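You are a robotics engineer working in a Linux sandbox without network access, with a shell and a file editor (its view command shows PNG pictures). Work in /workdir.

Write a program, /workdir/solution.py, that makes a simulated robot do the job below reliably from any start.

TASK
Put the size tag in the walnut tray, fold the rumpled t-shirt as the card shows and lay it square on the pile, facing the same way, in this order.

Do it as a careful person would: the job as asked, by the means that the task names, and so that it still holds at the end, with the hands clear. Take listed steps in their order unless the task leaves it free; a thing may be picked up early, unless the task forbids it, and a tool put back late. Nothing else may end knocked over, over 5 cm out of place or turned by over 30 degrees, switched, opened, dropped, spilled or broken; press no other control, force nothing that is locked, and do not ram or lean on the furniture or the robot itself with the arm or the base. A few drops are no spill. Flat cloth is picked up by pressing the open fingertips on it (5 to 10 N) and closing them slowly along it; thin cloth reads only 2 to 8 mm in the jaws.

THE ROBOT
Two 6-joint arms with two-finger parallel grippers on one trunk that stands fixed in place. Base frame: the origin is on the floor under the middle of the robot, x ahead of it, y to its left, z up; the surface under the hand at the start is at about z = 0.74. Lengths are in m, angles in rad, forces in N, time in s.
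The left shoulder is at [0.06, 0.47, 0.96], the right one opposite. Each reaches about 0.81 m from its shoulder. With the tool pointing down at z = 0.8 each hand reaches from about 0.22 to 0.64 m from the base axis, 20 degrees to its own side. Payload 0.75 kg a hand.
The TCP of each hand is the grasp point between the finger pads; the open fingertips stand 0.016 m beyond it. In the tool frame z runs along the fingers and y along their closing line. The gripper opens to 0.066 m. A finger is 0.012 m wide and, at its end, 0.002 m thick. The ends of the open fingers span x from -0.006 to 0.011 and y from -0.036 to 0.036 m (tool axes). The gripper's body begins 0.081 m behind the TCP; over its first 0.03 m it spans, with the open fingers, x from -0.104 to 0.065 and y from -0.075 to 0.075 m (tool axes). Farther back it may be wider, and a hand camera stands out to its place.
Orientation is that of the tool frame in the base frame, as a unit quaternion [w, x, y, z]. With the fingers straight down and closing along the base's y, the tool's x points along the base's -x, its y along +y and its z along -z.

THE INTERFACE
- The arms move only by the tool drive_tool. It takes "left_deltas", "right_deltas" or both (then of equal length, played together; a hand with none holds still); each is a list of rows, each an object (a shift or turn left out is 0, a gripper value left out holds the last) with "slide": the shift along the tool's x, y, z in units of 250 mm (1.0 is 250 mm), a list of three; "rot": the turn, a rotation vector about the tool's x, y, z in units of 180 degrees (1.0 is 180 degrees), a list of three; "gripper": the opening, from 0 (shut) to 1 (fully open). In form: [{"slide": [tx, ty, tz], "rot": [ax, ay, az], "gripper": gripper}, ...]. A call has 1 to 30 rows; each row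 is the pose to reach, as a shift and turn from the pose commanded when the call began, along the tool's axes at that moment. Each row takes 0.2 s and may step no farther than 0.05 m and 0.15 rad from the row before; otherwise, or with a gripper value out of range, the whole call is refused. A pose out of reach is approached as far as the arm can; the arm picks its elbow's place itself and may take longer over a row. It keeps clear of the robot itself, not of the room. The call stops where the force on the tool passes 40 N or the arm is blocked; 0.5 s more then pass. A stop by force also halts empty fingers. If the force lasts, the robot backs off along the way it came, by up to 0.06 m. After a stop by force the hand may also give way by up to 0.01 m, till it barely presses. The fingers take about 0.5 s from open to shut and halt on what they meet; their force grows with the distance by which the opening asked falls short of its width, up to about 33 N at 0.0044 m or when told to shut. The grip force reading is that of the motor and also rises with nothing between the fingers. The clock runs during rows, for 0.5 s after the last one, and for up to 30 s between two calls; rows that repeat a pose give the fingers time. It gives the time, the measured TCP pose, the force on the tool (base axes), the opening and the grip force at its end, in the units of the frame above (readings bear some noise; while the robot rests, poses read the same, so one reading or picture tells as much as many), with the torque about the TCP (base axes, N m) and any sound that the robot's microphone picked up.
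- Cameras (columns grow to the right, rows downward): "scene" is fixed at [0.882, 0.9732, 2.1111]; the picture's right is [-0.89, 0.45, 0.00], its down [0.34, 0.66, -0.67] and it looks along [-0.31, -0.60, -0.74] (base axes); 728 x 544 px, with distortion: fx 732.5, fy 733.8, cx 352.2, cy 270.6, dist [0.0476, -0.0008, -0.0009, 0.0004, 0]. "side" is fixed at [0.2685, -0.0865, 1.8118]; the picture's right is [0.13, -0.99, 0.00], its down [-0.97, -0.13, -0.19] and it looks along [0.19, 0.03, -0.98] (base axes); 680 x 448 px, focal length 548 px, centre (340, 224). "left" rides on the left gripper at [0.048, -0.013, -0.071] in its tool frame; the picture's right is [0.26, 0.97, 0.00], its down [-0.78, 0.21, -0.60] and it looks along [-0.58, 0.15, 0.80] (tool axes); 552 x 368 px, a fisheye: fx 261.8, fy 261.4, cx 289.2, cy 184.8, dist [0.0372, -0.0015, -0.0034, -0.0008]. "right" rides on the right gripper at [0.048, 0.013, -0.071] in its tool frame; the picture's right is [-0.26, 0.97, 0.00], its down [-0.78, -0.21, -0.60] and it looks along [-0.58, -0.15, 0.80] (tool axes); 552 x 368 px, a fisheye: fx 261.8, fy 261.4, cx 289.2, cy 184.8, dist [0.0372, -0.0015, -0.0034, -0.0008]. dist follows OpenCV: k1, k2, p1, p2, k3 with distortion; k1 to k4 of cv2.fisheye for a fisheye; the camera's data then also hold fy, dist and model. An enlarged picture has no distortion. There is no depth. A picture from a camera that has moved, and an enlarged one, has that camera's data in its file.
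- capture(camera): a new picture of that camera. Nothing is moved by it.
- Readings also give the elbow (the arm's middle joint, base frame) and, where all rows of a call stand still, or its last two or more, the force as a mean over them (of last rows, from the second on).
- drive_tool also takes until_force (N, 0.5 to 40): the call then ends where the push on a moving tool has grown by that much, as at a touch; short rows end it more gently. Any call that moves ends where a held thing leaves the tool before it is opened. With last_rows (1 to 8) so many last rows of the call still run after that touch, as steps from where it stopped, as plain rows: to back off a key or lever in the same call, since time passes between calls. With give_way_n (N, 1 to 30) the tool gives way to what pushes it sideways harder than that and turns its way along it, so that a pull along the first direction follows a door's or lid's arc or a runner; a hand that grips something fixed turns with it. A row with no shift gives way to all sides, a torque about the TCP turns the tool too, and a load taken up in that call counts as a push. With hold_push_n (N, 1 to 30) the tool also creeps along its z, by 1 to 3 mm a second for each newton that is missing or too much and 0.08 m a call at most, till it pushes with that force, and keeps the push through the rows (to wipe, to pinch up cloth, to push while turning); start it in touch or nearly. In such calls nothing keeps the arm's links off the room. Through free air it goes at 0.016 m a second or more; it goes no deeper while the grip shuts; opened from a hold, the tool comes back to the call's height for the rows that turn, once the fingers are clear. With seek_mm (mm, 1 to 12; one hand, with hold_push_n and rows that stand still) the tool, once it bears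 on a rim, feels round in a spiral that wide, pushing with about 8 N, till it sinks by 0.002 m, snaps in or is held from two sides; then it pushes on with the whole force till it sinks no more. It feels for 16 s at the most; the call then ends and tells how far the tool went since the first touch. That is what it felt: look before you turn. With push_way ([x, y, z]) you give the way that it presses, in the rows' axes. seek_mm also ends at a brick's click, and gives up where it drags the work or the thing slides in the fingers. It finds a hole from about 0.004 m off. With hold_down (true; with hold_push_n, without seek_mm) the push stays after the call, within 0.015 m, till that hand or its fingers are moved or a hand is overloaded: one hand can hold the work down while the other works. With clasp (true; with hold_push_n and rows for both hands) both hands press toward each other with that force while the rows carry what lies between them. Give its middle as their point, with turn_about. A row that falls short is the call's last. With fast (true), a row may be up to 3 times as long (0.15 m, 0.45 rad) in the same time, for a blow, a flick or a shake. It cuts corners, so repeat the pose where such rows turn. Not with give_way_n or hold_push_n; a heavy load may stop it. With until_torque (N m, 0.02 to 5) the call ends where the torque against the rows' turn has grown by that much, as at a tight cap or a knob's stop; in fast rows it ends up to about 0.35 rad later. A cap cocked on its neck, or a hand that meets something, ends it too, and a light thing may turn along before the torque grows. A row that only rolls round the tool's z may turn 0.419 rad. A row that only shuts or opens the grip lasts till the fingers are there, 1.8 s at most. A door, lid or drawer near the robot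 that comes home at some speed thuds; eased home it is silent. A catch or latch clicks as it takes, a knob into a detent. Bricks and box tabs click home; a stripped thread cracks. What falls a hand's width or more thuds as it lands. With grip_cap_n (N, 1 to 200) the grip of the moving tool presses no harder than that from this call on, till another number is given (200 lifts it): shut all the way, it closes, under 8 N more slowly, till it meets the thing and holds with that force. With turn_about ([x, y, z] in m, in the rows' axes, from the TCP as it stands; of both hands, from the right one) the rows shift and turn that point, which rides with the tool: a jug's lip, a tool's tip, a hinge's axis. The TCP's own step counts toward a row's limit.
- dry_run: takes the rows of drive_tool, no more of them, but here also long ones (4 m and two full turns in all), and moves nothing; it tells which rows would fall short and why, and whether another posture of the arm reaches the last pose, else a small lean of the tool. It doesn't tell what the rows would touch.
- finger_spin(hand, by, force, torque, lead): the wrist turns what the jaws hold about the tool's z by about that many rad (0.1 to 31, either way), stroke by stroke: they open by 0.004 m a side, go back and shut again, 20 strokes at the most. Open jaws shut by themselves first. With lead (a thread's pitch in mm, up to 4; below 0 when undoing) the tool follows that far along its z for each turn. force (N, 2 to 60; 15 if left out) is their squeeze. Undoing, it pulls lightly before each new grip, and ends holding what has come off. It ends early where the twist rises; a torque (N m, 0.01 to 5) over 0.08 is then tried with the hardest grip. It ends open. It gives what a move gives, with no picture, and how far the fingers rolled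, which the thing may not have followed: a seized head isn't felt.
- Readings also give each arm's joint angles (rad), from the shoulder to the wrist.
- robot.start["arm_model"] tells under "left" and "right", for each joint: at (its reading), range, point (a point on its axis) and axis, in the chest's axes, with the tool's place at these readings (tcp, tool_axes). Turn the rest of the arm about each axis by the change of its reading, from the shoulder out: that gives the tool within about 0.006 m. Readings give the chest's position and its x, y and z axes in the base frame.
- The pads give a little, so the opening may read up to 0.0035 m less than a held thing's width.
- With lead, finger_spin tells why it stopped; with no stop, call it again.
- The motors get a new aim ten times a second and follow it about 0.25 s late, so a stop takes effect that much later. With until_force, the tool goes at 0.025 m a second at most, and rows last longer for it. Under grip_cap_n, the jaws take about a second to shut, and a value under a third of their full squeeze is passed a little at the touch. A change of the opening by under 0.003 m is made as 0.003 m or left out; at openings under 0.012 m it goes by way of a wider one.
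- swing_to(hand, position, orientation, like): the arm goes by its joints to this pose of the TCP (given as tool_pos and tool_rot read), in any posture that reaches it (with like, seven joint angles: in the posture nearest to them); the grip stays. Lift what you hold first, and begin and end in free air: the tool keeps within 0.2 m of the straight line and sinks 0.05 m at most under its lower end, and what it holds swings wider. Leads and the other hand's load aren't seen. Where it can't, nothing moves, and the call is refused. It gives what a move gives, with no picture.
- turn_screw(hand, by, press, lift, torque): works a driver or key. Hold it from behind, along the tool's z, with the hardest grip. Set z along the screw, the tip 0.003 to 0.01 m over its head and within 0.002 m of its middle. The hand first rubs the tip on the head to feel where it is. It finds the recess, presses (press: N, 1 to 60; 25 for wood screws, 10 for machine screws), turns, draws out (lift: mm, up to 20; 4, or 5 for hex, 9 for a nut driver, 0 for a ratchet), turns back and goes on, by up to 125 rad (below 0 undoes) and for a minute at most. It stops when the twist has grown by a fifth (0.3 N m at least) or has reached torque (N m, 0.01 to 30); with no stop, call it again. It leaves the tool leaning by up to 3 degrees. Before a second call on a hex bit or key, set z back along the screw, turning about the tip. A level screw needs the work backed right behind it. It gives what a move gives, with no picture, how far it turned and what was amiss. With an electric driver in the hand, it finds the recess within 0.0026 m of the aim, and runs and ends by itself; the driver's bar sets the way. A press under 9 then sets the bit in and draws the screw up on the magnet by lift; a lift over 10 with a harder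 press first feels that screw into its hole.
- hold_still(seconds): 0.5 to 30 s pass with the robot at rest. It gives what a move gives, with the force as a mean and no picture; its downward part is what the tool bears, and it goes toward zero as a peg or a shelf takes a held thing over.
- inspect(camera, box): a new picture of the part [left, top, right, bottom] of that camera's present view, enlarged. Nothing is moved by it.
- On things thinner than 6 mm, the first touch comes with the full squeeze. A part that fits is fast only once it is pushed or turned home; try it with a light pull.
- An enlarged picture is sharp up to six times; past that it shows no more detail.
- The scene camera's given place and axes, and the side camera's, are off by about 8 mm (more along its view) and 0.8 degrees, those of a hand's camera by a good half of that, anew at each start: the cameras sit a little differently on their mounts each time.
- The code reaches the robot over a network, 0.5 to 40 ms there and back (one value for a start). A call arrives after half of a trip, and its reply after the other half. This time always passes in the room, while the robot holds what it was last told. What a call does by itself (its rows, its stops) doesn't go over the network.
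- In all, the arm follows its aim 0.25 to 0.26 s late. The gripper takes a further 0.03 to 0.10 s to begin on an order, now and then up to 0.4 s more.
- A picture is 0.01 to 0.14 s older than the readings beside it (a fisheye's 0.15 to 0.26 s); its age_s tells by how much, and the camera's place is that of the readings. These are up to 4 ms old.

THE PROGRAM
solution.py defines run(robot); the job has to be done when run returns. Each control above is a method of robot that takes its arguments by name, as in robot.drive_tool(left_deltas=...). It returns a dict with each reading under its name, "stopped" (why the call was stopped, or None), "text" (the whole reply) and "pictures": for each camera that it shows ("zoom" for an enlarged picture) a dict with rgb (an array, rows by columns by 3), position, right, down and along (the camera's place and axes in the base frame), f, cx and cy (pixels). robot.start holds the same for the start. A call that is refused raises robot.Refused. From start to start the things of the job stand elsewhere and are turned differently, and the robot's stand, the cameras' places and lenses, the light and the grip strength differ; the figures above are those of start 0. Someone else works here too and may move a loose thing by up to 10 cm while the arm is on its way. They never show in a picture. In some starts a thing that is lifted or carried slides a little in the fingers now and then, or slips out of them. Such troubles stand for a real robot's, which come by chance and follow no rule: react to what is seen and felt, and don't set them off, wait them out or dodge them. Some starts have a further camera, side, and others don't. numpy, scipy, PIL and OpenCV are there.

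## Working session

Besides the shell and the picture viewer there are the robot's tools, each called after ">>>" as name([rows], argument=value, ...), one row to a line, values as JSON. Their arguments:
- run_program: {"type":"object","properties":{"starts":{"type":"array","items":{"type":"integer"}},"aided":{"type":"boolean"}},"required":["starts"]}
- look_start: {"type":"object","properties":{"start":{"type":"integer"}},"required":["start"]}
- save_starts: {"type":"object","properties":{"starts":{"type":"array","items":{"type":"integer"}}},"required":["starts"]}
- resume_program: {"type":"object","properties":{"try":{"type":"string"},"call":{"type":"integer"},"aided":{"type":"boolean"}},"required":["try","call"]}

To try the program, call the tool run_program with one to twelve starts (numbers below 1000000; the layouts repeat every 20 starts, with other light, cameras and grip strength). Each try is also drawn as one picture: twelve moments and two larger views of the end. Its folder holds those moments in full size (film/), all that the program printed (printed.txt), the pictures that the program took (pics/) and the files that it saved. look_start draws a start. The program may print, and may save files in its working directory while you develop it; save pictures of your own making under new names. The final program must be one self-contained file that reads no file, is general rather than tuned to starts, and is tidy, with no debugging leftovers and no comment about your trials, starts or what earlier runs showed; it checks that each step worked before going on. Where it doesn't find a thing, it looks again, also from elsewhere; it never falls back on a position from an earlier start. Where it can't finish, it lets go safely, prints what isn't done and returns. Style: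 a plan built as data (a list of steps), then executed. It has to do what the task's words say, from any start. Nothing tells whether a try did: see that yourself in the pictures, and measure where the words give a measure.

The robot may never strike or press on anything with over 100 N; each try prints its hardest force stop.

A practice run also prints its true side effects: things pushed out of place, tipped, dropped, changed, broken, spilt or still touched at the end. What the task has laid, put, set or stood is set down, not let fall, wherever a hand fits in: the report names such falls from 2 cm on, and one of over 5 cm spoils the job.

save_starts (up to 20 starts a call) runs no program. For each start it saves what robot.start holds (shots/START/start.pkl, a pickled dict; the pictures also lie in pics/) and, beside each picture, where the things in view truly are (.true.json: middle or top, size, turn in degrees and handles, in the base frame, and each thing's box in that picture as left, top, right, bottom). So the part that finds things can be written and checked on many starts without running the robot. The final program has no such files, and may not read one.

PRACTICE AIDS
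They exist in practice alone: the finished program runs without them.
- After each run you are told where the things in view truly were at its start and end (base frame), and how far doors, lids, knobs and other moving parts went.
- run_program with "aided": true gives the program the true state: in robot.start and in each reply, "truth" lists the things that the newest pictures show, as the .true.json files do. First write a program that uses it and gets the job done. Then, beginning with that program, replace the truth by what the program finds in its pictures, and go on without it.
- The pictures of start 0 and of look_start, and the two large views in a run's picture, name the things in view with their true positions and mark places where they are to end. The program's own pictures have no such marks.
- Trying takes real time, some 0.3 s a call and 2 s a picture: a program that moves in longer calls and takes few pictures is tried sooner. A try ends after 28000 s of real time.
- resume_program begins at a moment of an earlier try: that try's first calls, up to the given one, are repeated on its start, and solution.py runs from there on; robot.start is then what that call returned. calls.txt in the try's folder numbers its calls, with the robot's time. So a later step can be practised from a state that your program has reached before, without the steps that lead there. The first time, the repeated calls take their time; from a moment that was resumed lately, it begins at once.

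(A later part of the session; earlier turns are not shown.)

```bash
cd /workdir/dev; cat parts/10_geometry.py parts/40_body.py parts/50_cloth.py
```

```text
"""Puts the size tag in the tray, folds the t-shirt as the card shows and lays it on the pile.

The arms first calibrate themselves from their hand cameras. Every later step looks at the table
from above, acts on what it sees and checks the result.
"""
from collections import Counter, namedtuple
from contextlib import suppress
from itertools import combinations, product

import cv2
import numpy as np
from scipy import ndimage
from scipy.optimize import least_squares, minimize
from scipy.spatial.transform import Rotation

HANDS = ("left", "right")
SIGN = {"left": 1, "right": -1}
TABLE = 0.74
PILE_TOP, PILE_SIZE = TABLE + 0.042, (0.208, 0.18)
TRAY_FLOOR, TRAY_RIM, TRAY_SIZE = TABLE + 0.005, TABLE + 0.022, (0.13, 0.13)
TAG_HEIGHT, TAG_SIZE = 0.018, (0.09, 0.04)
UP = np.array([0.0, 0.0, 1.0])


class Failed(Exception):
    """A step can't be finished."""


# ---------------------------------------------------------------- geometry


def vec(*values):
    return np.array(values, float)


def unit(v):
    return np.asarray(v, float) / (np.linalg.norm(v, axis=-1, keepdims=True) + 1e-12)


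def at(xy, z):
    return vec(xy[0], xy[1], z)


def heading(v):
    return float(np.arctan2(v[1], v[0]))


def way(angle):
    return vec(np.cos(angle), np.sin(angle))


def wrap(angle, period=2 * np.pi):
    return (angle + period / 2) % period - period / 2


def turn(rotvec):
    """The rotation matrix of a rotation vector, or one for each row."""
    rotvec = np.asarray(rotvec, float)
    return cv2.Rodrigues(rotvec)[0] if rotvec.ndim == 1 else Rotation.from_rotvec(rotvec).as_matrix()


def rotvec_of(rot):
    return Rotation.from_matrix(rot).as_rotvec()


def from_quaternion(q):
    return Rotation.from_quat(np.roll(q, -1)).as_matrix()


def pose_at(xy, z, yaw, lean=(0.0, 0.0)):
    """A tool pose as six numbers: place, the heading of the hand's front, and the fingers' lean from straight down."""
    return vec(xy[0], xy[1], z, yaw, lean[0], lean[1])


def frame_of(pose):
    lean = turn(pose[..., [5, 4, 3]] * [1, -1, 0])
    return pose[..., :3], lean @ turn(pose[..., 3:4] * UP) @ np.diag([-1.0, 1.0, -1.0])


def pose_of(pos, rot):
    lean = unit(rot[:2, 2]) * np.arccos(np.clip(-rot[2, 2], -1, 1))
    return pose_at(pos, pos[2], heading(-turn([-lean[1], lean[0], 0]) @ rot[:, 0]), lean)


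def level(xy, z, yaw, lean):
    """Poses with both fingertips at height z about xy, the fingers leaning towards the hand's front."""
    yaw, lean = np.broadcast_arrays(yaw, lean)
    ahead = np.c_[np.cos(yaw), np.sin(yaw)]
    height = z + 0.016 * np.cos(lean) + 0.006 * np.abs(np.sin(lean))
    return np.c_[xy - 0.016 * np.sin(lean)[:, None] * ahead, height, yaw, lean[:, None] * ahead]


def shifted(pose, by):
    return pose + np.r_[by, np.zeros(6 - len(by))]


def raised(pose, z):
    return np.r_[pose[:2], z, pose[3:]]


def backed(pose, by):
    """A pose drawn back along its fingers."""
    return shifted(pose, -by * frame_of(pose)[1][:, 2])


def hand_balls(poses, grip):
    """Balls that cover a hand but for its fingertips: their middles at each pose, and their radii."""
    half = 0.033 * grip
    balls = [(0, k * (half + 0.006), -0.035, 0.018) for k in (1, -1)]
    balls += [(0, k * max(half + 0.017, 0.03), -0.082, 0.026) for k in (1, -1)] + [(0, k * 0.06, -0.096, 0.021) for k in (1, -1)]
    balls += [(0, 0, -0.08, 0.033), (0, 0, -0.125, 0.04), (0, 0, -0.2, 0.042), (0.048, 0, -0.078, 0.02), (-0.083, 0, -0.107, 0.032)]
    pos, rot = frame_of(poses)
    return pos[..., None, :] + np.array(balls)[:, :3] @ np.swapaxes(rot, -1, -2), np.array(balls)[:, 3]


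def hands_gap(left, right, grip):
    (a, radii), (b, _) = hand_balls(left, grip), hand_balls(right, grip)
    return (np.linalg.norm(a[..., :, None, :] - b[..., None, :, :], axis=-1) - radii - radii[:, None]).min((-1, -2))


class Arm:
    """One arm's kinematics, with the errors of its joint readings and of its camera's mount."""

    UPPER, FORE, HAND = 0.30594, 0.3, 0.2

    def __init__(self, hand):
        self.shoulder = vec(0.06, 0.47 * SIGN[hand], 0.96)
        self.errors = np.zeros(12)

    def bearing(self, pos):
        return heading(pos[:2] - self.shoulder[:2])

    def forward(self, q):
        waist = turn(UP * q[0])
        upper = waist @ turn([0, q[1], 0])
        fore = upper @ turn([0, q[2], 0])
        rot = fore @ turn(UP * q[3]) @ turn([0, q[4], 0]) @ turn(UP * q[5])
        return self.shoulder + self.UPPER * upper[:, 2] + self.FORE * fore[:, 2] + self.HAND * rot[:, 2], rot

    def inverse(self, pos, rot):
        x, y, z = (pos - self.HAND * rot[..., 2] - self.shoulder).T
        span = np.minimum(np.sqrt(x * x + y * y + z * z), self.UPPER + self.FORE - 1e-6)
        inner = np.arccos((span**2 + self.UPPER**2 - self.FORE**2) / (2 * span * self.UPPER))
        bend = np.arccos((span**2 - self.UPPER**2 - self.FORE**2) / (2 * self.UPPER * self.FORE))
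        waist, upper = np.arctan2(y, x), np.arctan2(np.hypot(x, y), z) - inner
        m = (turn(np.multiply.outer(-upper - bend, (0, 1, 0))) @ turn(np.multiply.outer(-waist, UP)) @ rot).T
        pitch = np.arccos(np.clip(m[2, 2], -1, 1))
        return np.array([waist, upper, bend, np.arctan2(m[2, 1], m[2, 0]), pitch, np.arctan2(m[1, 2], -m[0, 2])]).T

    def true_pose(self, pos, rot):
        pose = pose_of(*self.forward(self.inverse(pos, rot) + self.errors[:6]))
        pose[3] = self.bearing(pose) + wrap(pose[3] - self.bearing(pose))
        return pose

    def frame_to_ask(self, pose):
        return self.forward(self.inverse(*frame_of(pose)) - self.errors[:6])

    def reaches(self, poses):
        q = (self.inverse(*frame_of(poses)) - self.errors[:6]).T
        return (q[1] < 1.375) & (q[2] > 0.34) & (abs(q[3]) < 2.0) & (0.25 < q[4]) & (q[4] < 2.12) & (abs(q[5]) < 2.9)

    def camera(self, view, errors=None):
        """The true place and axes (as rows) of the hand camera that took a view."""
        errors = self.errors if errors is None else errors
        pos, rot = self.forward(view.joints + errors[:6])
        return pos + rot @ (view.mount_place + errors[9:]), view.mount_axes @ (rot @ turn(errors[6:9])).T


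# ---------------------------------------------------------------- moving


class Body:
    """Moves both hands through true poses, clear of each other and of the room, and takes their pictures."""

    LEANS = np.mgrid[-22:23, -22:23].reshape(2, -1).T * 0.06
    LEANS = np.pad(LEANS[np.argsort(np.linalg.norm(LEANS, axis=1))], ((0, 0), (4, 0)))

    def __init__(self, robot):
        self.robot, self.state = robot, robot.start
        self.arms = {hand: Arm(hand) for hand in HANDS}
        self.asked = {hand: self.reading(hand) for hand in HANDS}
        self.grips = {hand: 1.0 for hand in HANDS}
        self.unsure = set()
        self.room = {"stand": (Box((-0.2, 0), 0, (0.77, 2)), 0.835), "table": (Box((0, 0), 0, (4, 4)), TABLE)}

    def reading(self, hand):
        return np.array(self.state[hand + "_tool_pos"], float), from_quaternion(self.state[hand + "_tool_rot"])

    def pose(self, hand):
        return self.arms[hand].true_pose(*self.reading(hand))

    def aim(self, hand):
        return self.arms[hand].true_pose(*self.asked[hand])

    def opening(self, hand):
        return self.state[hand + "_opening"]

    def view(self, hand):
        return View(hand, self.arms[hand], self.robot.capture(camera=hand)["pictures"][hand], *self.reading(hand))

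    def clear(self, poses, grip):
        middles, radii = hand_balls(poses, grip)
        gaps = [np.hypot(np.maximum(box.distance(middles[..., :2]), 0), np.maximum(middles[..., 2] - top, 0)) for box, top in self.room.values()]
        return (np.min(gaps, axis=0) > radii + 0.003).all(-1)

    def fits(self, hand, poses, grip):
        return self.arms[hand].reaches(poses) & self.clear(poses, grip)

    def eased(self, hand, pose, grip):
        """The pose with the least further lean that brings it within reach and clear of the room, or None."""
        for leans in np.split(self.LEANS, [1, 120, 600]):
            good = self.fits(hand, pose + leans, grip)
            if good.any():
                return pose + leans[good.argmax()]
        return None

    def move(self, ways, grip=None, step=0.045, rest=0):
        """Takes each hand through its poses, all in step. False if the robot stopped on the way."""
        width = max(self.grips[hand] for hand in ways) if grip is None else grip
        rows, last = [], {hand: self.aim(hand) for hand in ways}
        for goals in zip(*ways.values()):
            goals = dict(zip(ways, goals))
            rows += [self._settled(wanted, width) for wanted in self._between(last, goals, step)]
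            last = goals
        return self._drive(rows + rows[-1:] * rest, grip)

    def nudge(self, poses, step=0.007):
        """A short, slow move straight to these poses, for working in touch."""
        return self._drive(self._between({hand: self.aim(hand) for hand in poses}, poses, step), None)

    def arrive(self, hand, pose, grip=None):
        """Comes down onto a pose, making up for the arm's sag."""
        if not self.move({hand: [shifted(pose, 0.045 * UP), shifted(pose, 0.022 * UP)]}, grip):
            return False
        return self.nudge({hand: shifted(pose, self.aim(hand)[:3] - self.pose(hand)[:3])}, 0.008)

    def alone(self, hand, pose, grip):
        """Takes one hand to a pose while the other gets out of its way."""
        return self.move({h: [pose if h == hand else mirrored(h, *PARKED)] for h in HANDS}, grip, rest=1)

    def set_grip(self, hands, grip):
        return self._drive([{hand: self.aim(hand) for hand in hands}], grip)

    def let_go(self, hands, grip, wipe=None):
        """Opens, strokes pinched cloth flat by wipe, and draws back along the fingers."""
        self.set_grip(hands, grip)
        if wipe is not None:
            self.move({h: [shifted(self.aim(h), at(wipe, 0.003))] for h in hands}, step=0.02)
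        backs = {h: backed(self.aim(h), 0.03) for h in hands}
        self.move({h: [back, shifted(back, 0.08 * UP)] for h, back in backs.items()})

    def _settled(self, wanted, grip):
        """The wanted poses, leaning as far as reach, the room and the other hand make it needful."""
        poses = {hand: wanted[hand] if hand in wanted else self.aim(hand) for hand in HANDS}
        across = np.r_[np.zeros(4), unit(poses["right"][:2] - poses["left"][:2])]
        for lean in np.arange(0, 0.9, 0.06):
            poses.update({hand: self.eased(hand, pose + SIGN[hand] * lean * across, grip) for hand, pose in wanted.items()})
            if any(pose is None for pose in poses.values()):
                break
            if hands_gap(poses["left"], poses["right"], grip) > 0.008:
                return {hand: poses[hand] for hand in wanted}
        raise Failed("no room or reach for " + " and ".join(f"the {h} hand at {np.round(p[:3], 2)}" for h, p in wanted.items()))

    @staticmethod
    def _between(start, end, step):
        spans = {hand: end[hand] - start[hand] for hand in end}
        count = max(max(np.linalg.norm(s[:3]) / step, np.linalg.norm(s[3:]) / 0.13) for s in spans.values())
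        count = max(1, int(np.ceil(count)))
        return [{hand: start[hand] + i / count * span for hand, span in spans.items()} for i in range(1, count + 1)]

    def _drive(self, rows, grip):
        """Sends rows of true poses, split where a step would be too long for the robot."""
        path = [{hand: self.asked[hand] for hand in rows[0]}]
        for row in rows:
            start, end = path[-1], {hand: self.arms[hand].frame_to_ask(pose) for hand, pose in row.items()}
            hops = {hand: (end[hand][0] - pos, rotvec_of(rot.T @ end[hand][1])) for hand, (pos, rot) in start.items()}
            count = 1 + int(max(max(np.linalg.norm(d) / 0.0495, np.linalg.norm(r) / 0.149) for d, r in hops.values()))
            for part in np.arange(1, count + 1) / count:
                path.append({h: (start[h][0] + part * d, start[h][1] @ turn(part * r)) for h, (d, r) in hops.items()})
        return all(self._call(path[i : i + 30], grip) for i in range(1, len(path), 30))

    def _call(self, path, grip):
        calls = {}
        for hand in path[0]:
            pos, rot = self.asked[hand]
            frames = [row[hand] for row in path]
            deltas = [{"slide": (rot.T @ (p - pos) / 0.25).tolist(), "rot": (rotvec_of(rot.T @ r) / np.pi).tolist()} for p, r in frames]
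            calls[hand + "_deltas"] = deltas if grip is None else [dict(delta, gripper=float(grip)) for delta in deltas]
            self.grips[hand] = self.grips[hand] if grip is None else grip
        self.state = self.robot.drive_tool(**calls)
        astray = any(np.linalg.norm(self.reading(hand)[0] - pos) > 0.035 for hand, (pos, _) in path[-1].items())
        if self.state["stopped"] or astray:
            self.asked.update({hand: self.reading(hand) for hand in path[-1]})
            self.unsure.update(path[-1])
            return False
        self.asked.update(path[-1])
        return True

    def realign(self):
        """After a stop, makes the robot's commanded pose the one that is reckoned with here."""
        while self.unsure:
            hand = self.unsure.pop()
            pos, rot = self.asked[hand]
            quaternion = np.roll(Rotation.from_matrix(rot).as_quat(), 1)
            like = list(self.state[hand + "_joint angles"])
            with suppress(self.robot.Refused):
                self.state = self.robot.swing_to(hand=hand, position=pos.tolist(), orientation=quaternion.tolist(), like=like)


def mirrored(hand, x, y, z, yaw, lean, middle=0.0):
    """A pose given for the left hand, or its mirror image about y = middle for the right one."""
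    s = SIGN[hand]
    return pose_at((x, middle + s * y), z, s * yaw, lean * way(s * yaw))


PARKED = (0.36, 0.36, 1.0, -0.7, 0.0)
OVERHEAD = [(0.33, 0.16, 1.09, -1.65, -0.2), (0.45, 0.15, 1.09, -1.55, 0.2)]
SURVEY = [
    (0.28, 0.14, 1.03, -0.4, -0.15),
    (0.40, 0.15, 1.08, -0.9, 0.0),
    (0.52, 0.14, 1.02, -0.5, 0.45),
    (0.40, 0.17, 0.95, -1.2, 0.1),
    (0.46, 0.30, 1.03, -0.9, 0.0),
    (0.44, 0.44, 1.08, 0.0, -0.05),
    (0.33, 0.36, 0.96, 0.3, 0.0),
    (0.26, 0.44, 1.08, -0.1, -0.25),
    (0.30, 0.28, 1.10, -0.7, -0.35),
]


# ---------------------------------------------------------------- handling cloth


def level_poses(body, hand, xy, z, ridge, grip, turning=0.0):
    """Poses with both fingertips on a surface about xy, and how far each is from upright and from closing across ridge."""
    bearing = body.arms[hand].bearing(xy)
    yaw, lean = (a.ravel() for a in np.meshgrid(bearing + np.arange(-2.4, 2.41, 0.1), np.arange(-0.72, 0.9, 0.04)))
    poses = level(xy, z, yaw, lean)
    good = body.fits(hand, poses, grip) & body.arms[hand].reaches(shifted(poses, -0.012 * UP))
    cost = np.abs(wrap(yaw - ridge, np.pi)) + 0.5 * np.abs(lean) + 0.05 * np.abs(yaw - bearing)
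    cost += np.maximum(np.abs(yaw + turning - bearing) - 2.2, 0)
    return poses[good], cost[good]


def pinch_poses(body, spots, z, grip, turning=0.0):
    """The best poses for pinching at each hand's spot (place, heading of the ridge to be raised), or None."""
    options = {hand: level_poses(body, hand, xy, z, ridge, grip, turning) for hand, (xy, ridge) in spots.items()}
    if any(len(cost) == 0 for _, cost in options.values()):
        return None
    if len(spots) == 1:
        return {hand: poses[cost.argmin()] for hand, (poses, cost) in options.items()}
    (left, left_cost), (right, right_cost) = options["left"], options["right"]
    order = np.argsort(left_cost[:, None] ** 2 + right_cost**2, axis=None)[:60000]
    for chunk in np.array_split(order, 1 + len(order) // 1500):
        i, j = np.divmod(chunk, len(right))
        good = hands_gap(left[i], right[j], grip) > 0.016
        if good.any():
            return {"left": left[i[good.argmax()]], "right": right[j[good.argmax()]]}
    return None


def press_down(body, poses, grip, firm=0.0028):
    """Lowers the open fingertips from just above their poses until each hand bears on the surface."""
    body.move({h: [shifted(p, 0.04 * UP), shifted(p, 0.024 * UP), shifted(p, 0.008 * UP)] for h, p in poses.items()}, grip)
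    goals = {h: shifted(p, body.aim(h)[:3] - body.pose(h)[:3] - 0.002 * UP) for h, p in poses.items()}
    for _ in range(4):
        before = {h: body.pose(h)[2] - body.aim(h)[2] for h in goals}
        if not body.nudge(goals):
            return
        lag = {h: body.pose(h)[2] - body.aim(h)[2] - before[h] for h in goals}
        TRACE("press", {h: (body.pose(h)[:3] - poses[h][:3], round(float(lag[h]), 4), body.state[h + "_force"]) for h in goals})
        goals = {h: shifted(body.aim(h), -0.004 * UP) for h in goals if lag[h] < firm}
        if not goals:
            return


def pinch(body, spots, z=TABLE, grip=0.5, turning=0.0, least=0.0007):
    """Pinches the cloth at each hand's spot; a hand that gets less than least tries again, wider. True if all then hold."""
    poses = pinch_poses(body, spots, z, grip, turning)
    if poses is None:
        raise Failed("the cloth lies out of reach")
    TRACE("poses", poses)
    body.move({h: [raised(p, z + 0.13)] for h, p in poses.items()}, grip)
    for attempt in range(3):
        press_down(body, poses, min(grip + 0.12 * attempt, 1.0), 0.0028 + 0.0006 * attempt)
        for _ in range(3):
            if body.set_grip(list(poses), 0.0) and all(body.opening(h) < 0.02 for h in poses):
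                break
        TRACE("pinch", body.state["clock"], {h: (body.opening(h), body.pose(h)[:3] - poses[h][:3]) for h in poses})
        poses = {h: p for h, p in poses.items() if body.opening(h) < least}
        if not poses or attempt == 2:
            break
        body.set_grip(list(poses), grip)
        body.nudge({h: shifted(body.aim(h), 0.03 * UP) for h in poses}, 0.02)
    return holding(body, spots)


def lay_course(length, room=1.0, drag=0.025, low=0.02):
    """Distances from the end and heights that lay hanging cloth out flat behind the hands."""
    course = [(0.95 * length + drag, length + 0.045), (0.86 * length + drag, length - 0.015), (0.66 * length + 0.7 * drag, 0.62 * length + 0.01)]
    course += [(0.29 * length, 0.19 * length + 0.012), (0.146 * length, low + 0.017), (0, low)]
    return [(-min(back, room), up) for back, up in course]


def drape(body, end, line, toward, course, z=TABLE, span=None, stretch=0.005):
    """Lifts the edge that both hands hold, turns it to the heading line (right hand to left) and takes it through a course."""
    held = {h: body.pose(h)[:2] for h in HANDS}
    start, first = heading(held["left"] - held["right"]), (held["left"] + held["right"]) / 2
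    turning, half = wrap(line - start), np.linalg.norm(held["left"] - held["right"]) / 2
    span = half + stretch if span is None else span / 2
    top, height = (first + end + course[0][0] * toward) / 2, z + course[0][1] + 0.015 - TABLE
    lift, lay = {}, {}
    for hand in HANDS:
        pose, side = body.aim(hand), SIGN[hand]
        bearing = body.arms[hand].bearing(end + side * span * way(line))
        yaw = bearing + np.clip(pose[3] + turning - bearing, -2.3, 2.3)
        lift[hand] = [shifted(pose, 0.055 * UP)]
        for part, go, rise in ((0.0, 0.2, 0.55), (0.25, 0.6, 0.9), (1.0, 1.0, 1.0)):
            xy = first + go * (top - first) + side * (half + go * (span - half)) * way(start + part * turning)
            lift[hand].append(pose_at(xy, TABLE + rise * height, pose[3] + part * (yaw - pose[3]), (1 - go) * pose[4:]))
        lay[hand] = [pose_at(end + out * toward + side * span * way(line), z + up, yaw) for out, up in course]
    done = body.move({h: lift[h] + lay[h] for h in HANDS}, step=0.04)
    TRACE("draped", done, [body.opening(h) for h in HANDS], {h: body.pose(h) - lay[h][-1] for h in HANDS})
    if not done:
        passed = sum(z + up > body.pose("left")[2] for _, up in course[:-1])
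        body.move({h: lay[h][passed:] for h in HANDS}, step=0.04)
    return done


def holding(body, hands):
    return all(body.opening(h) > 0.0007 for h in hands)
```

```bash
cd /workdir/dev; cat parts/55_scene.py parts/70_fold.py parts/80_plan.py
```

```text
# ---------------------------------------------------------------- keeping track


class Scene:
    """Where things were last seen, and the ways of looking again."""

    def __init__(self, body):
        self.body, self.eyes, self.surveys = body, None, 0
        self.edge = self.left_end = self.card = None
        self.tag = self.tray = self.pile = self.heap = self.shirt = None
        self.tag_set_down, self.seam, self.top, self.homes = False, None, None, {}

    def views(self, stations):
        """A picture from each of some poses, given by hand."""
        body, views = self.body, []
        for poses in stations:
            ways = {h: [poses.get(h, mirrored(h, *PARKED))] for h in HANDS}
            if not body.move(ways, 1.0, rest=1):
                body.move(ways, 1.0, rest=1)
            body.realign()
            views += [body.view(hand) for hand in poses]
        TRACE("views", views)
        return views

    def both(self, rows, y=0.0):
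        return self.views([{hand: mirrored(hand, *row, y) for hand in HANDS} for row in rows])

    def overhead(self, y):
        near = sum(self.body.aim(hand)[0] for hand in HANDS) < 0.8
        return self.both(OVERHEAD if near else OVERHEAD[::-1], y)

    def close_up(self, xy, z):
        """Two pictures of a place, as steeply as the nearer hand can take them."""
        hand = "left" if xy[1] > 0 else "right"
        bearing, stations = self.body.arms[hand].bearing(xy), []
        tilts = np.array(sorted(np.arange(-0.5, 0.9, 0.05), key=abs))[:, None]
        for yaw in bearing + np.sign(self.body.aim(hand)[3] - bearing + 1e-9) * vec(0.9, -0.7):
            places = xy - 0.25 * np.sin(tilts) * way(bearing) + 0.03 * way(yaw)
            poses = np.c_[places, z + 0.25 * np.cos(tilts), yaw + 0 * tilts, tilts * way(bearing) - 0.25 * way(yaw)]
            stations.append({hand: poses[self.body.fits(hand, poses, 1.0).argmax()]})
        return self.views(stations)

    def chart(self, views, z, xy=None, radius=0.2):
        """The views laid on the plane at height z: about one place, or over all of the table."""
        grid = Grid((0.12, 0.95), (-0.72, 0.6), 0.003) if xy is None else Grid.around(xy, radius)
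        return Chart(grid, views, self.eyes, z)

    def survey(self):
        """Calibrates the arms and finds all things; each time from a little elsewhere."""
        views = self.both(SURVEY, (0.0, -0.04, 0.04)[self.surveys % 3])
        self.surveys += 1
        self.eyes = {hand: Eye([view for view in views if view.hand == hand]) for hand in HANDS}
        calibrate(views, {hand: eye.field for hand, eye in self.eyes.items()})
        chart = self.chart(views, TABLE + 0.002)
        (self.edge, self.left_end), self.card = find_table(chart), find_card(chart)
        if self.card:
            for height in (0.05, 0.12, 0.19, 0.265):
                back = 0.56 * (height - 0.05)
                tier = Box(self.card.world(back / 2, 0), self.card.angle, (0.2 - back, max(self.card.size[1], 0.43)))
                self.body.room["card", height] = (tier, TABLE + height)
        self.put("pile", find_pile(self.chart(views, PILE_TOP - 0.017)), PILE_TOP)
        self.put("tray", find_tray(self.chart(views, TRAY_RIM - 0.004)), TRAY_RIM)
        if self.pile and self.tray:
            heap = chart.grid.blobs(chart.footprint & (self.pile.distance(chart.grid.xy) > 0.015), 0.005)
            if heap:
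                self.heap = chart.grid.outline(heap[0])
                self.body.room["heap"] = (Box(chart.grid.xy[heap[0]].mean(0), 0, (0.11, 0.11)), TABLE + 0.1)
            self.tag = self.tag_in(views)
        TRACE("survey", self.edge, self.left_end, self.card, self.pile, self.tray, self.tag)

    def put(self, name, box, top):
        setattr(self, name, box)
        if box:
            self.body.room[name] = (box, top)

    def support(self, xy):
        """The height of what a small thing at this place rests on."""
        return PILE_TOP if self.pile.distance(xy) < 0 else TRAY_FLOOR if self.tray.distance(xy) < 0 else TABLE

    def tag_in(self, views, xy=None, radius=0.12):
        if xy is None:
            chart = self.chart(views, PILE_TOP + TAG_HEIGHT)
            tag = find_tag(chart, self.pile.distance(chart.grid.xy) < 0)
            chart = self.chart(views, TABLE + TAG_HEIGHT)
            tag = tag or find_tag(chart, chart.grid.xy[..., 0] > self.edge)
            return tag and self.tag_in(views, tag.middle, 0.04)
        chart = self.chart(views, self.support(xy) + TAG_HEIGHT, xy, radius + 0.07)
        tag = find_tag(chart, np.linalg.norm(chart.grid.xy - xy, axis=2) < radius)
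        return self.tag_in(views, tag.middle, 0.03) if tag and radius > 0.05 else tag

    def see_tag(self, views=None):
        """Looks for the tag where it should be, and then everywhere."""
        tag = self.tag_in(views or self.close_up(self.tag.middle, self.support(self.tag.middle)), self.tag.middle)
        if tag is None:
            views = self.both(SURVEY[1::2])
            self.see_tray(views)
            tag = self.tag_in(views)
        if tag is None:
            raise Failed("the size tag is not to be seen")
        self.tag = tag
        TRACE("see", "tag", tag)

    def see_tray(self, views=None):
        """Looks for the tray where it should be, and then everywhere."""
        views = views or self.close_up(self.tray.middle, TRAY_RIM)
        tray = find_tray(self.chart(views, TRAY_RIM - 0.004, self.tray.middle, 0.25))
        tray = tray or find_tray(self.chart(self.both(SURVEY[1::2]), TRAY_RIM - 0.004))
        if tray is None:
            raise Failed("the tray is not to be seen")
        self.put("tray", Box(tray.middle, self.tray.angle + wrap(tray.angle - self.tray.angle, np.pi / 2), TRAY_SIZE), TRAY_RIM)
        TRACE("see", "tray", self.tray)

    def see_pile(self, views=None):
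        """Fits the pile's outline anew, and gives the frame of the top shirt's print if that shows."""
        for attempt in range(2):
            views = self.both(SURVEY[1::2]) if attempt else views or self.close_up(self.pile.middle, PILE_TOP)
            chart = self.chart(views, PILE_TOP - 0.017, self.pile.middle, 0.27)
            grid, usual = chart.grid, self.pile.distance(chart.grid.xy) < 0
            blobs = grid.blobs(grid.opened(chart.cloth, 0.002), 0.02)
            if blobs:
                blob = max(blobs, key=lambda blob: (blob & usual).sum())
                middle = grid.xy[blob].mean(0) if grid.area(blob) < 0.055 else self.pile.middle
                pile = Box(middle, self.pile.angle, PILE_SIZE).fitted(grid.outline(blob))
                if np.abs(pile.size - PILE_SIZE).max() < 0.06:
                    self.put("pile", Box(pile.middle, pile.angle, PILE_SIZE), PILE_TOP)
                    chart = self.chart(views, PILE_TOP, pile.middle)
                    frame, match, _ = find_print(chart, pile.distance(chart.grid.xy) < 0)
                    TRACE("see", "pile", pile, frame, round(match, 2))
                    return frame if match > 0.65 else None
        raise Failed("the pile is not to be seen")

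    def see_shirt(self, y):
        """Finds the largest piece of cloth beside the pile, and gives the views."""
        for shift in (0.0, -0.08, 0.08):
            views = self.overhead(y + shift)
            chart = Chart(Grid((0.14, 0.82), (y - 0.42, y + 0.42)), views, self.eyes, TABLE + 0.005)
            beside = self.pile.distance(chart.grid.xy) > 0.012
            blobs = chart.grid.blobs(chart.grid.opened(chart.cloth & beside, 0.002), 0.012)
            if blobs:
                self.shirt = Shirt(chart, blobs[0])
                TRACE("see", "shirt", self.shirt)
                return views
        raise Failed("the shirt is not to be seen")

    def middle(self):
        """The y about which the shirt is spread."""
        return float(np.clip(self.homes.get("pile", self.pile).rim()[:, 1].max() + 0.22, 0.0, 0.06))

    def farthest(self, y):
        """How far ahead cloth can be laid about this y."""
        if self.card is None:
            return 0.69
        foot = self.card.world(-0.1, vec(-0.5, 0.5) * max(self.card.size[1], 0.43))
        return min(0.69, np.interp([y - 0.15, y + 0.15], foot[:, 1], foot[:, 0]).min() - 0.02)


# ---------------------------------------------------------------- folding the shirt

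HALFWAY, FIRST_SIDE, SECOND_SIDE = -0.2, -0.1, 0.083
LAST_FOLD = [(-0.015, 0.36), (-0.03, 0.31), (-0.09, 0.255), (-0.135, 0.225), (-0.175, 0.171)]
LAST_FOLD += [(-0.145, 0.166), (-0.085, 0.116), (-0.037, 0.066), (0, 0.028)]


def frame_of_shirt(scene):
    if scene.shirt is None or scene.shirt.frame is None:
        raise Failed("the shirt's print doesn't show")
    return scene.shirt.frame


def pull_by_corners(scene):
    """Takes two corners on the near side and lays the shirt out away from the robot, which turns it over."""
    body, y, tips = scene.body, scene.middle(), scene.shirt.tips
    pairs = [(a, b) for a, b in product(tips, tips) if a[0][1] - b[0][1] > 0.08]
    pairs.sort(key=lambda p: p[1][0][1] - p[0][0][1] + 1.5 * (p[0][0][0] + p[1][0][0]) + 0.05 * (p[0][2] + p[1][2]))
    for pair in pairs:
        spots = {hand: (xy + 0.012 * way(inward), inward) for hand, (xy, inward, _) in zip(HANDS, pair)}
        if pinch_poses(body, spots, TABLE, 0.55):
            TRACE("corners", spots)
            pinch(body, spots, grip=0.55)
            x = min(max(0.655, scene.edge + 0.4), scene.farthest(y))
            drape(body, vec(x, y), np.pi / 2, vec(1, 0), lay_course(0.39, x - 0.245), span=0.31)
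            return body.let_go(HANDS, 0.45)
    raise Failed("the shirt shows no two corners within reach")


def pull_by_shoulders(scene):
    """Lifts the shirt by its shoulders, so that it hangs out, and lays it down with the collar towards the robot."""
    body, shirt, y = scene.body, scene.shirt, scene.middle()
    across = 0.11 if shirt.lower_edge()[0] < -0.28 else 0.072
    spots = {hand: (shirt.shoulder(-SIGN[hand], across), shirt.frame.angle + np.pi / 2) for hand in HANDS}
    pinch(body, spots, grip=0.45, turning=wrap(np.pi - shirt.frame.angle))
    far = min(scene.farthest(y), 0.68)
    x, span = max(0.25, far - 0.39, scene.edge + 0.05), max(np.linalg.norm(spots["left"][0] - spots["right"][0]) + 0.008, 2 * across)
    drape(body, vec(x, y), np.pi / 2, vec(-1, 0), lay_course(0.385, far - x), span=span)
    body.let_go(HANDS, 0.35, vec(-0.025, 0))


def spread(scene):
    scene.body.room.pop("heap", None)
    if scene.shirt is None:
        scene.see_shirt(np.clip(scene.heap[:, 1].mean(), -0.08, 0.08))
    frame = scene.shirt.frame
    if frame and abs(wrap(frame.angle - np.pi)) < 1.9:
        pull_by_shoulders(scene)
    else:
        pull_by_corners(scene)


def is_spread(scene):
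    scene.see_shirt(scene.middle())
    shirt, frame = scene.shirt, frame_of_shirt(scene)
    wide = shirt.covers(HALFWAY, vec(-0.135, 0.135))
    return wide and shirt.distortion < 0.15 and shirt.lower_edge()[0] < -0.28 and abs(wrap(frame.angle - np.pi)) < 0.6


def fold_hem(scene):
    """Lifts the shirt along its waist and lays it down doubled, the hem under the collar."""
    body, frame = scene.body, frame_of_shirt(scene)
    pinch(body, {hand: (frame.world(HALFWAY, -SIGN[hand] * 0.13), frame.angle + np.pi / 2) for hand in HANDS}, grip=0.42)
    drape(body, vec(max(0.52, scene.edge + 0.26), scene.middle()), np.pi / 2, vec(1, 0), lay_course(0.21, drag=0.05))
    body.let_go(HANDS, 0.35, vec(0.025, 0))


def doubled(shirt, longest):
    if shirt.frame is None:
        return False
    place, slope, stray = shirt.lower_edge()
    return 0.18 < -place < longest and abs(slope) < 0.12 and stray < 0.012


def hem_folded(scene):
    scene.see_shirt(scene.middle())
    return doubled(scene.shirt, 0.212)


def seam_of(shirt, across):
    """Where to pinch along a side fold, so that both hands get all layers: by the collar, and by the lower edge."""
    fold = shirt.lower_edge()[0]
    return min(-0.034, 2 * fold - HEM - 0.013, shirt.extent(across)[1] - 0.016), shirt.extent(0.96 * across)[0] + 0.018


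def seam_spots(frame, across, seam):
    return {hand: (frame.world(along, across), frame.angle) for hand, along in zip(("right", "left"), seam)}


def pinch_seam(body, frame, across, seam, z, turning):
    TRACE("seam", across, seam)
    pinch(body, seam_spots(frame, across, seam), z, 0.72, turning, least=0.004)


def squared(shirt):
    """The shirt's frame, turned halfway to its lower edge."""
    angle = shirt.frame.angle - 0.5 * shirt.lower_edge()[1]
    return shirt.frame.moved(shirt.frame.world(*PRINT_MIDDLE) - PRINT_MIDDLE[0] * way(angle), angle)


def fold_side(scene):
    """Lifts the shirt along one side's fold, turns it and lays it down with that side and sleeve underneath."""
    body, _ = scene.body, frame_of_shirt(scene)
    seam = seam_of(scene.shirt, FIRST_SIDE)
    pinch_seam(body, squared(scene.shirt), FIRST_SIDE, seam, TABLE, np.pi / 2)
    x, y = max(0.285, scene.edge + 0.02), 0.065 + (seam[0] - seam[1]) / 2
    course = lay_course(0.3, min(scene.farthest(y), 0.6) - x, 0.03, 0.024)
    drape(body, vec(x, y), np.pi / 2, vec(-1, 0), course, stretch=0.004)
    body.let_go(HANDS, 0.4, vec(-0.025, 0))


def side_folded(scene):
    scene.see_shirt(0.08)
    shirt = scene.shirt
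    return doubled(shirt, 0.219) and shirt.covers(-0.11, vec(-0.08, 0.12)) and not shirt.covers(-0.11, vec(-0.13))


def lay_on_pile(scene):
    """Lifts the shirt along the other side's fold and lays it on the pile in a Z: side and sleeve first, the front over them."""
    body = scene.body
    if scene.seam and scene.pile.distance(frame_of_shirt(scene).world(*PRINT_MIDDLE)) < 0:
        frame, z = scene.shirt.frame, PILE_TOP
    else:
        scene.top = scene.see_pile(scene.see_shirt(0.03)) or Box(scene.pile.world(PILE_SIZE[0] / 2, 0), scene.pile.angle)
        frame_of_shirt(scene)
        scene.seam, frame, z = seam_of(scene.shirt, SECOND_SIDE), squared(scene.shirt), TABLE
    top = scene.top
    pinch_seam(body, frame, SECOND_SIDE, scene.seam, z, wrap(top.angle - frame.angle))
    drape(body, top.world(np.mean(scene.seam), 0.06), top.angle + np.pi - 0.035, top.axes[1], LAST_FOLD, PILE_TOP, stretch=0.004)
    body.let_go(HANDS, 0.4, 0.02 * top.axes[1])


def lies_square(scene):
    views = scene.overhead(scene.pile.middle[1])
    chart = scene.chart(views, PILE_TOP + 0.012, scene.pile.middle, 0.27)
    blobs = chart.grid.blobs(chart.grid.opened(chart.cloth, 0.002), 0.02)
    if not blobs:
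        return False
    scene.shirt = Shirt(chart, blobs[0])
    frame = frame_of_shirt(scene)
    offset, beyond = scene.top.local(frame.world(*PRINT_MIDDLE)) - PRINT_MIDDLE, scene.pile.distance(scene.shirt.outline).max()
    TRACE("see", "laid", scene.shirt, offset, np.degrees(wrap(frame.angle - scene.top.angle)), beyond)
    return np.abs(offset).max() < 0.015 and abs(wrap(frame.angle - scene.top.angle)) < 0.12 and beyond < 0.03


# ---------------------------------------------------------------- the plan


def all_found(scene):
    return None not in (scene.tag, scene.tray, scene.pile) and scene.heap is not None


def park(scene):
    scene.views([{}])


def parked(scene):
    return all(scene.body.pose(hand)[2] > CARRYING for hand in HANDS)


# A step whose check fails is taken again, from the step called back if it names one, until its tries are used up.
Step = namedtuple("Step", "key goal action check tries back", defaults=[None])
PLAN = [
    Step("survey", "find the tag, the tray, the shirt and the pile", Scene.survey, all_found, 3),
    Step("pass", "bring the size tag within reach of the tray", pass_tag, tag_within_reach, 4),
    Step("stow", "put the size tag in the tray", stow_tag, tag_stowed, 4, "pass"),
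    Step("clear", "slide the tray aside", move_tray_aside, tray_aside, 3),
    Step("spread", "spread the shirt", spread, is_spread, 5),
    Step("hem", "fold the hem to the collar", fold_hem, hem_folded, 3, "spread"),
    Step("side", "fold one side and sleeve in", fold_side, side_folded, 3, "spread"),
    Step("fetch", "bring the pile within reach of both hands", fetch_pile, pile_fetched, 4),
    Step("lay", "fold the other side in and lay the shirt square on the pile", lay_on_pile, lies_square, 2),
    Step("pile", "put the pile back in its place", return_pile, pile_back, 6),
    Step("tray", "put the tray back in its place", move_tray_back, tray_back, 3),
    Step("park", "take the hands clear", park, parked, 2),
]


def get_clear(body):
    """After a step that broke off: opens what is shut and lifts what is low."""
    low = [hand for hand in HANDS if body.pose(hand)[2] < CARRYING - 0.03 or body.grips[hand] == 0]
    if low:
        body.let_go(low, 0.8)


def succeeds(step, scene):
    """Takes a step, and then looks at what came of it."""
    troubles = (Failed, scene.body.robot.Refused)
    TRACE("step", step.key, scene.body.state["clock"])
    try:
        step.action(scene)
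    except troubles as trouble:
        print(f"Trying to {step.goal}: {trouble}.")
        with suppress(*troubles):
            get_clear(scene.body)
    try:
        return step.check(scene)
    except troubles as trouble:
        print(f"After trying to {step.goal}: {trouble}.")
        return False


def run(robot):
    scene, keys = Scene(Body(robot)), [step.key for step in PLAN]
    failures, done, index = Counter(), {}, 0
    while index < len(PLAN):
        step = PLAN[index]
        done[step.key] = succeeds(step, scene)
        TRACE("result", step.key, done[step.key])
        failures[step.key] += not done[step.key]
        if not done[step.key] and failures[step.key] < step.tries:
            index = keys.index(step.back or step.key)
        elif all_found(scene):
            index += 1
        else:
            break
    left_undone = [step.goal for step in PLAN if not done.get(step.key)]
    print("Not done: " + "; ".join(left_undone) + "." if left_undone else "The job is done.")
```

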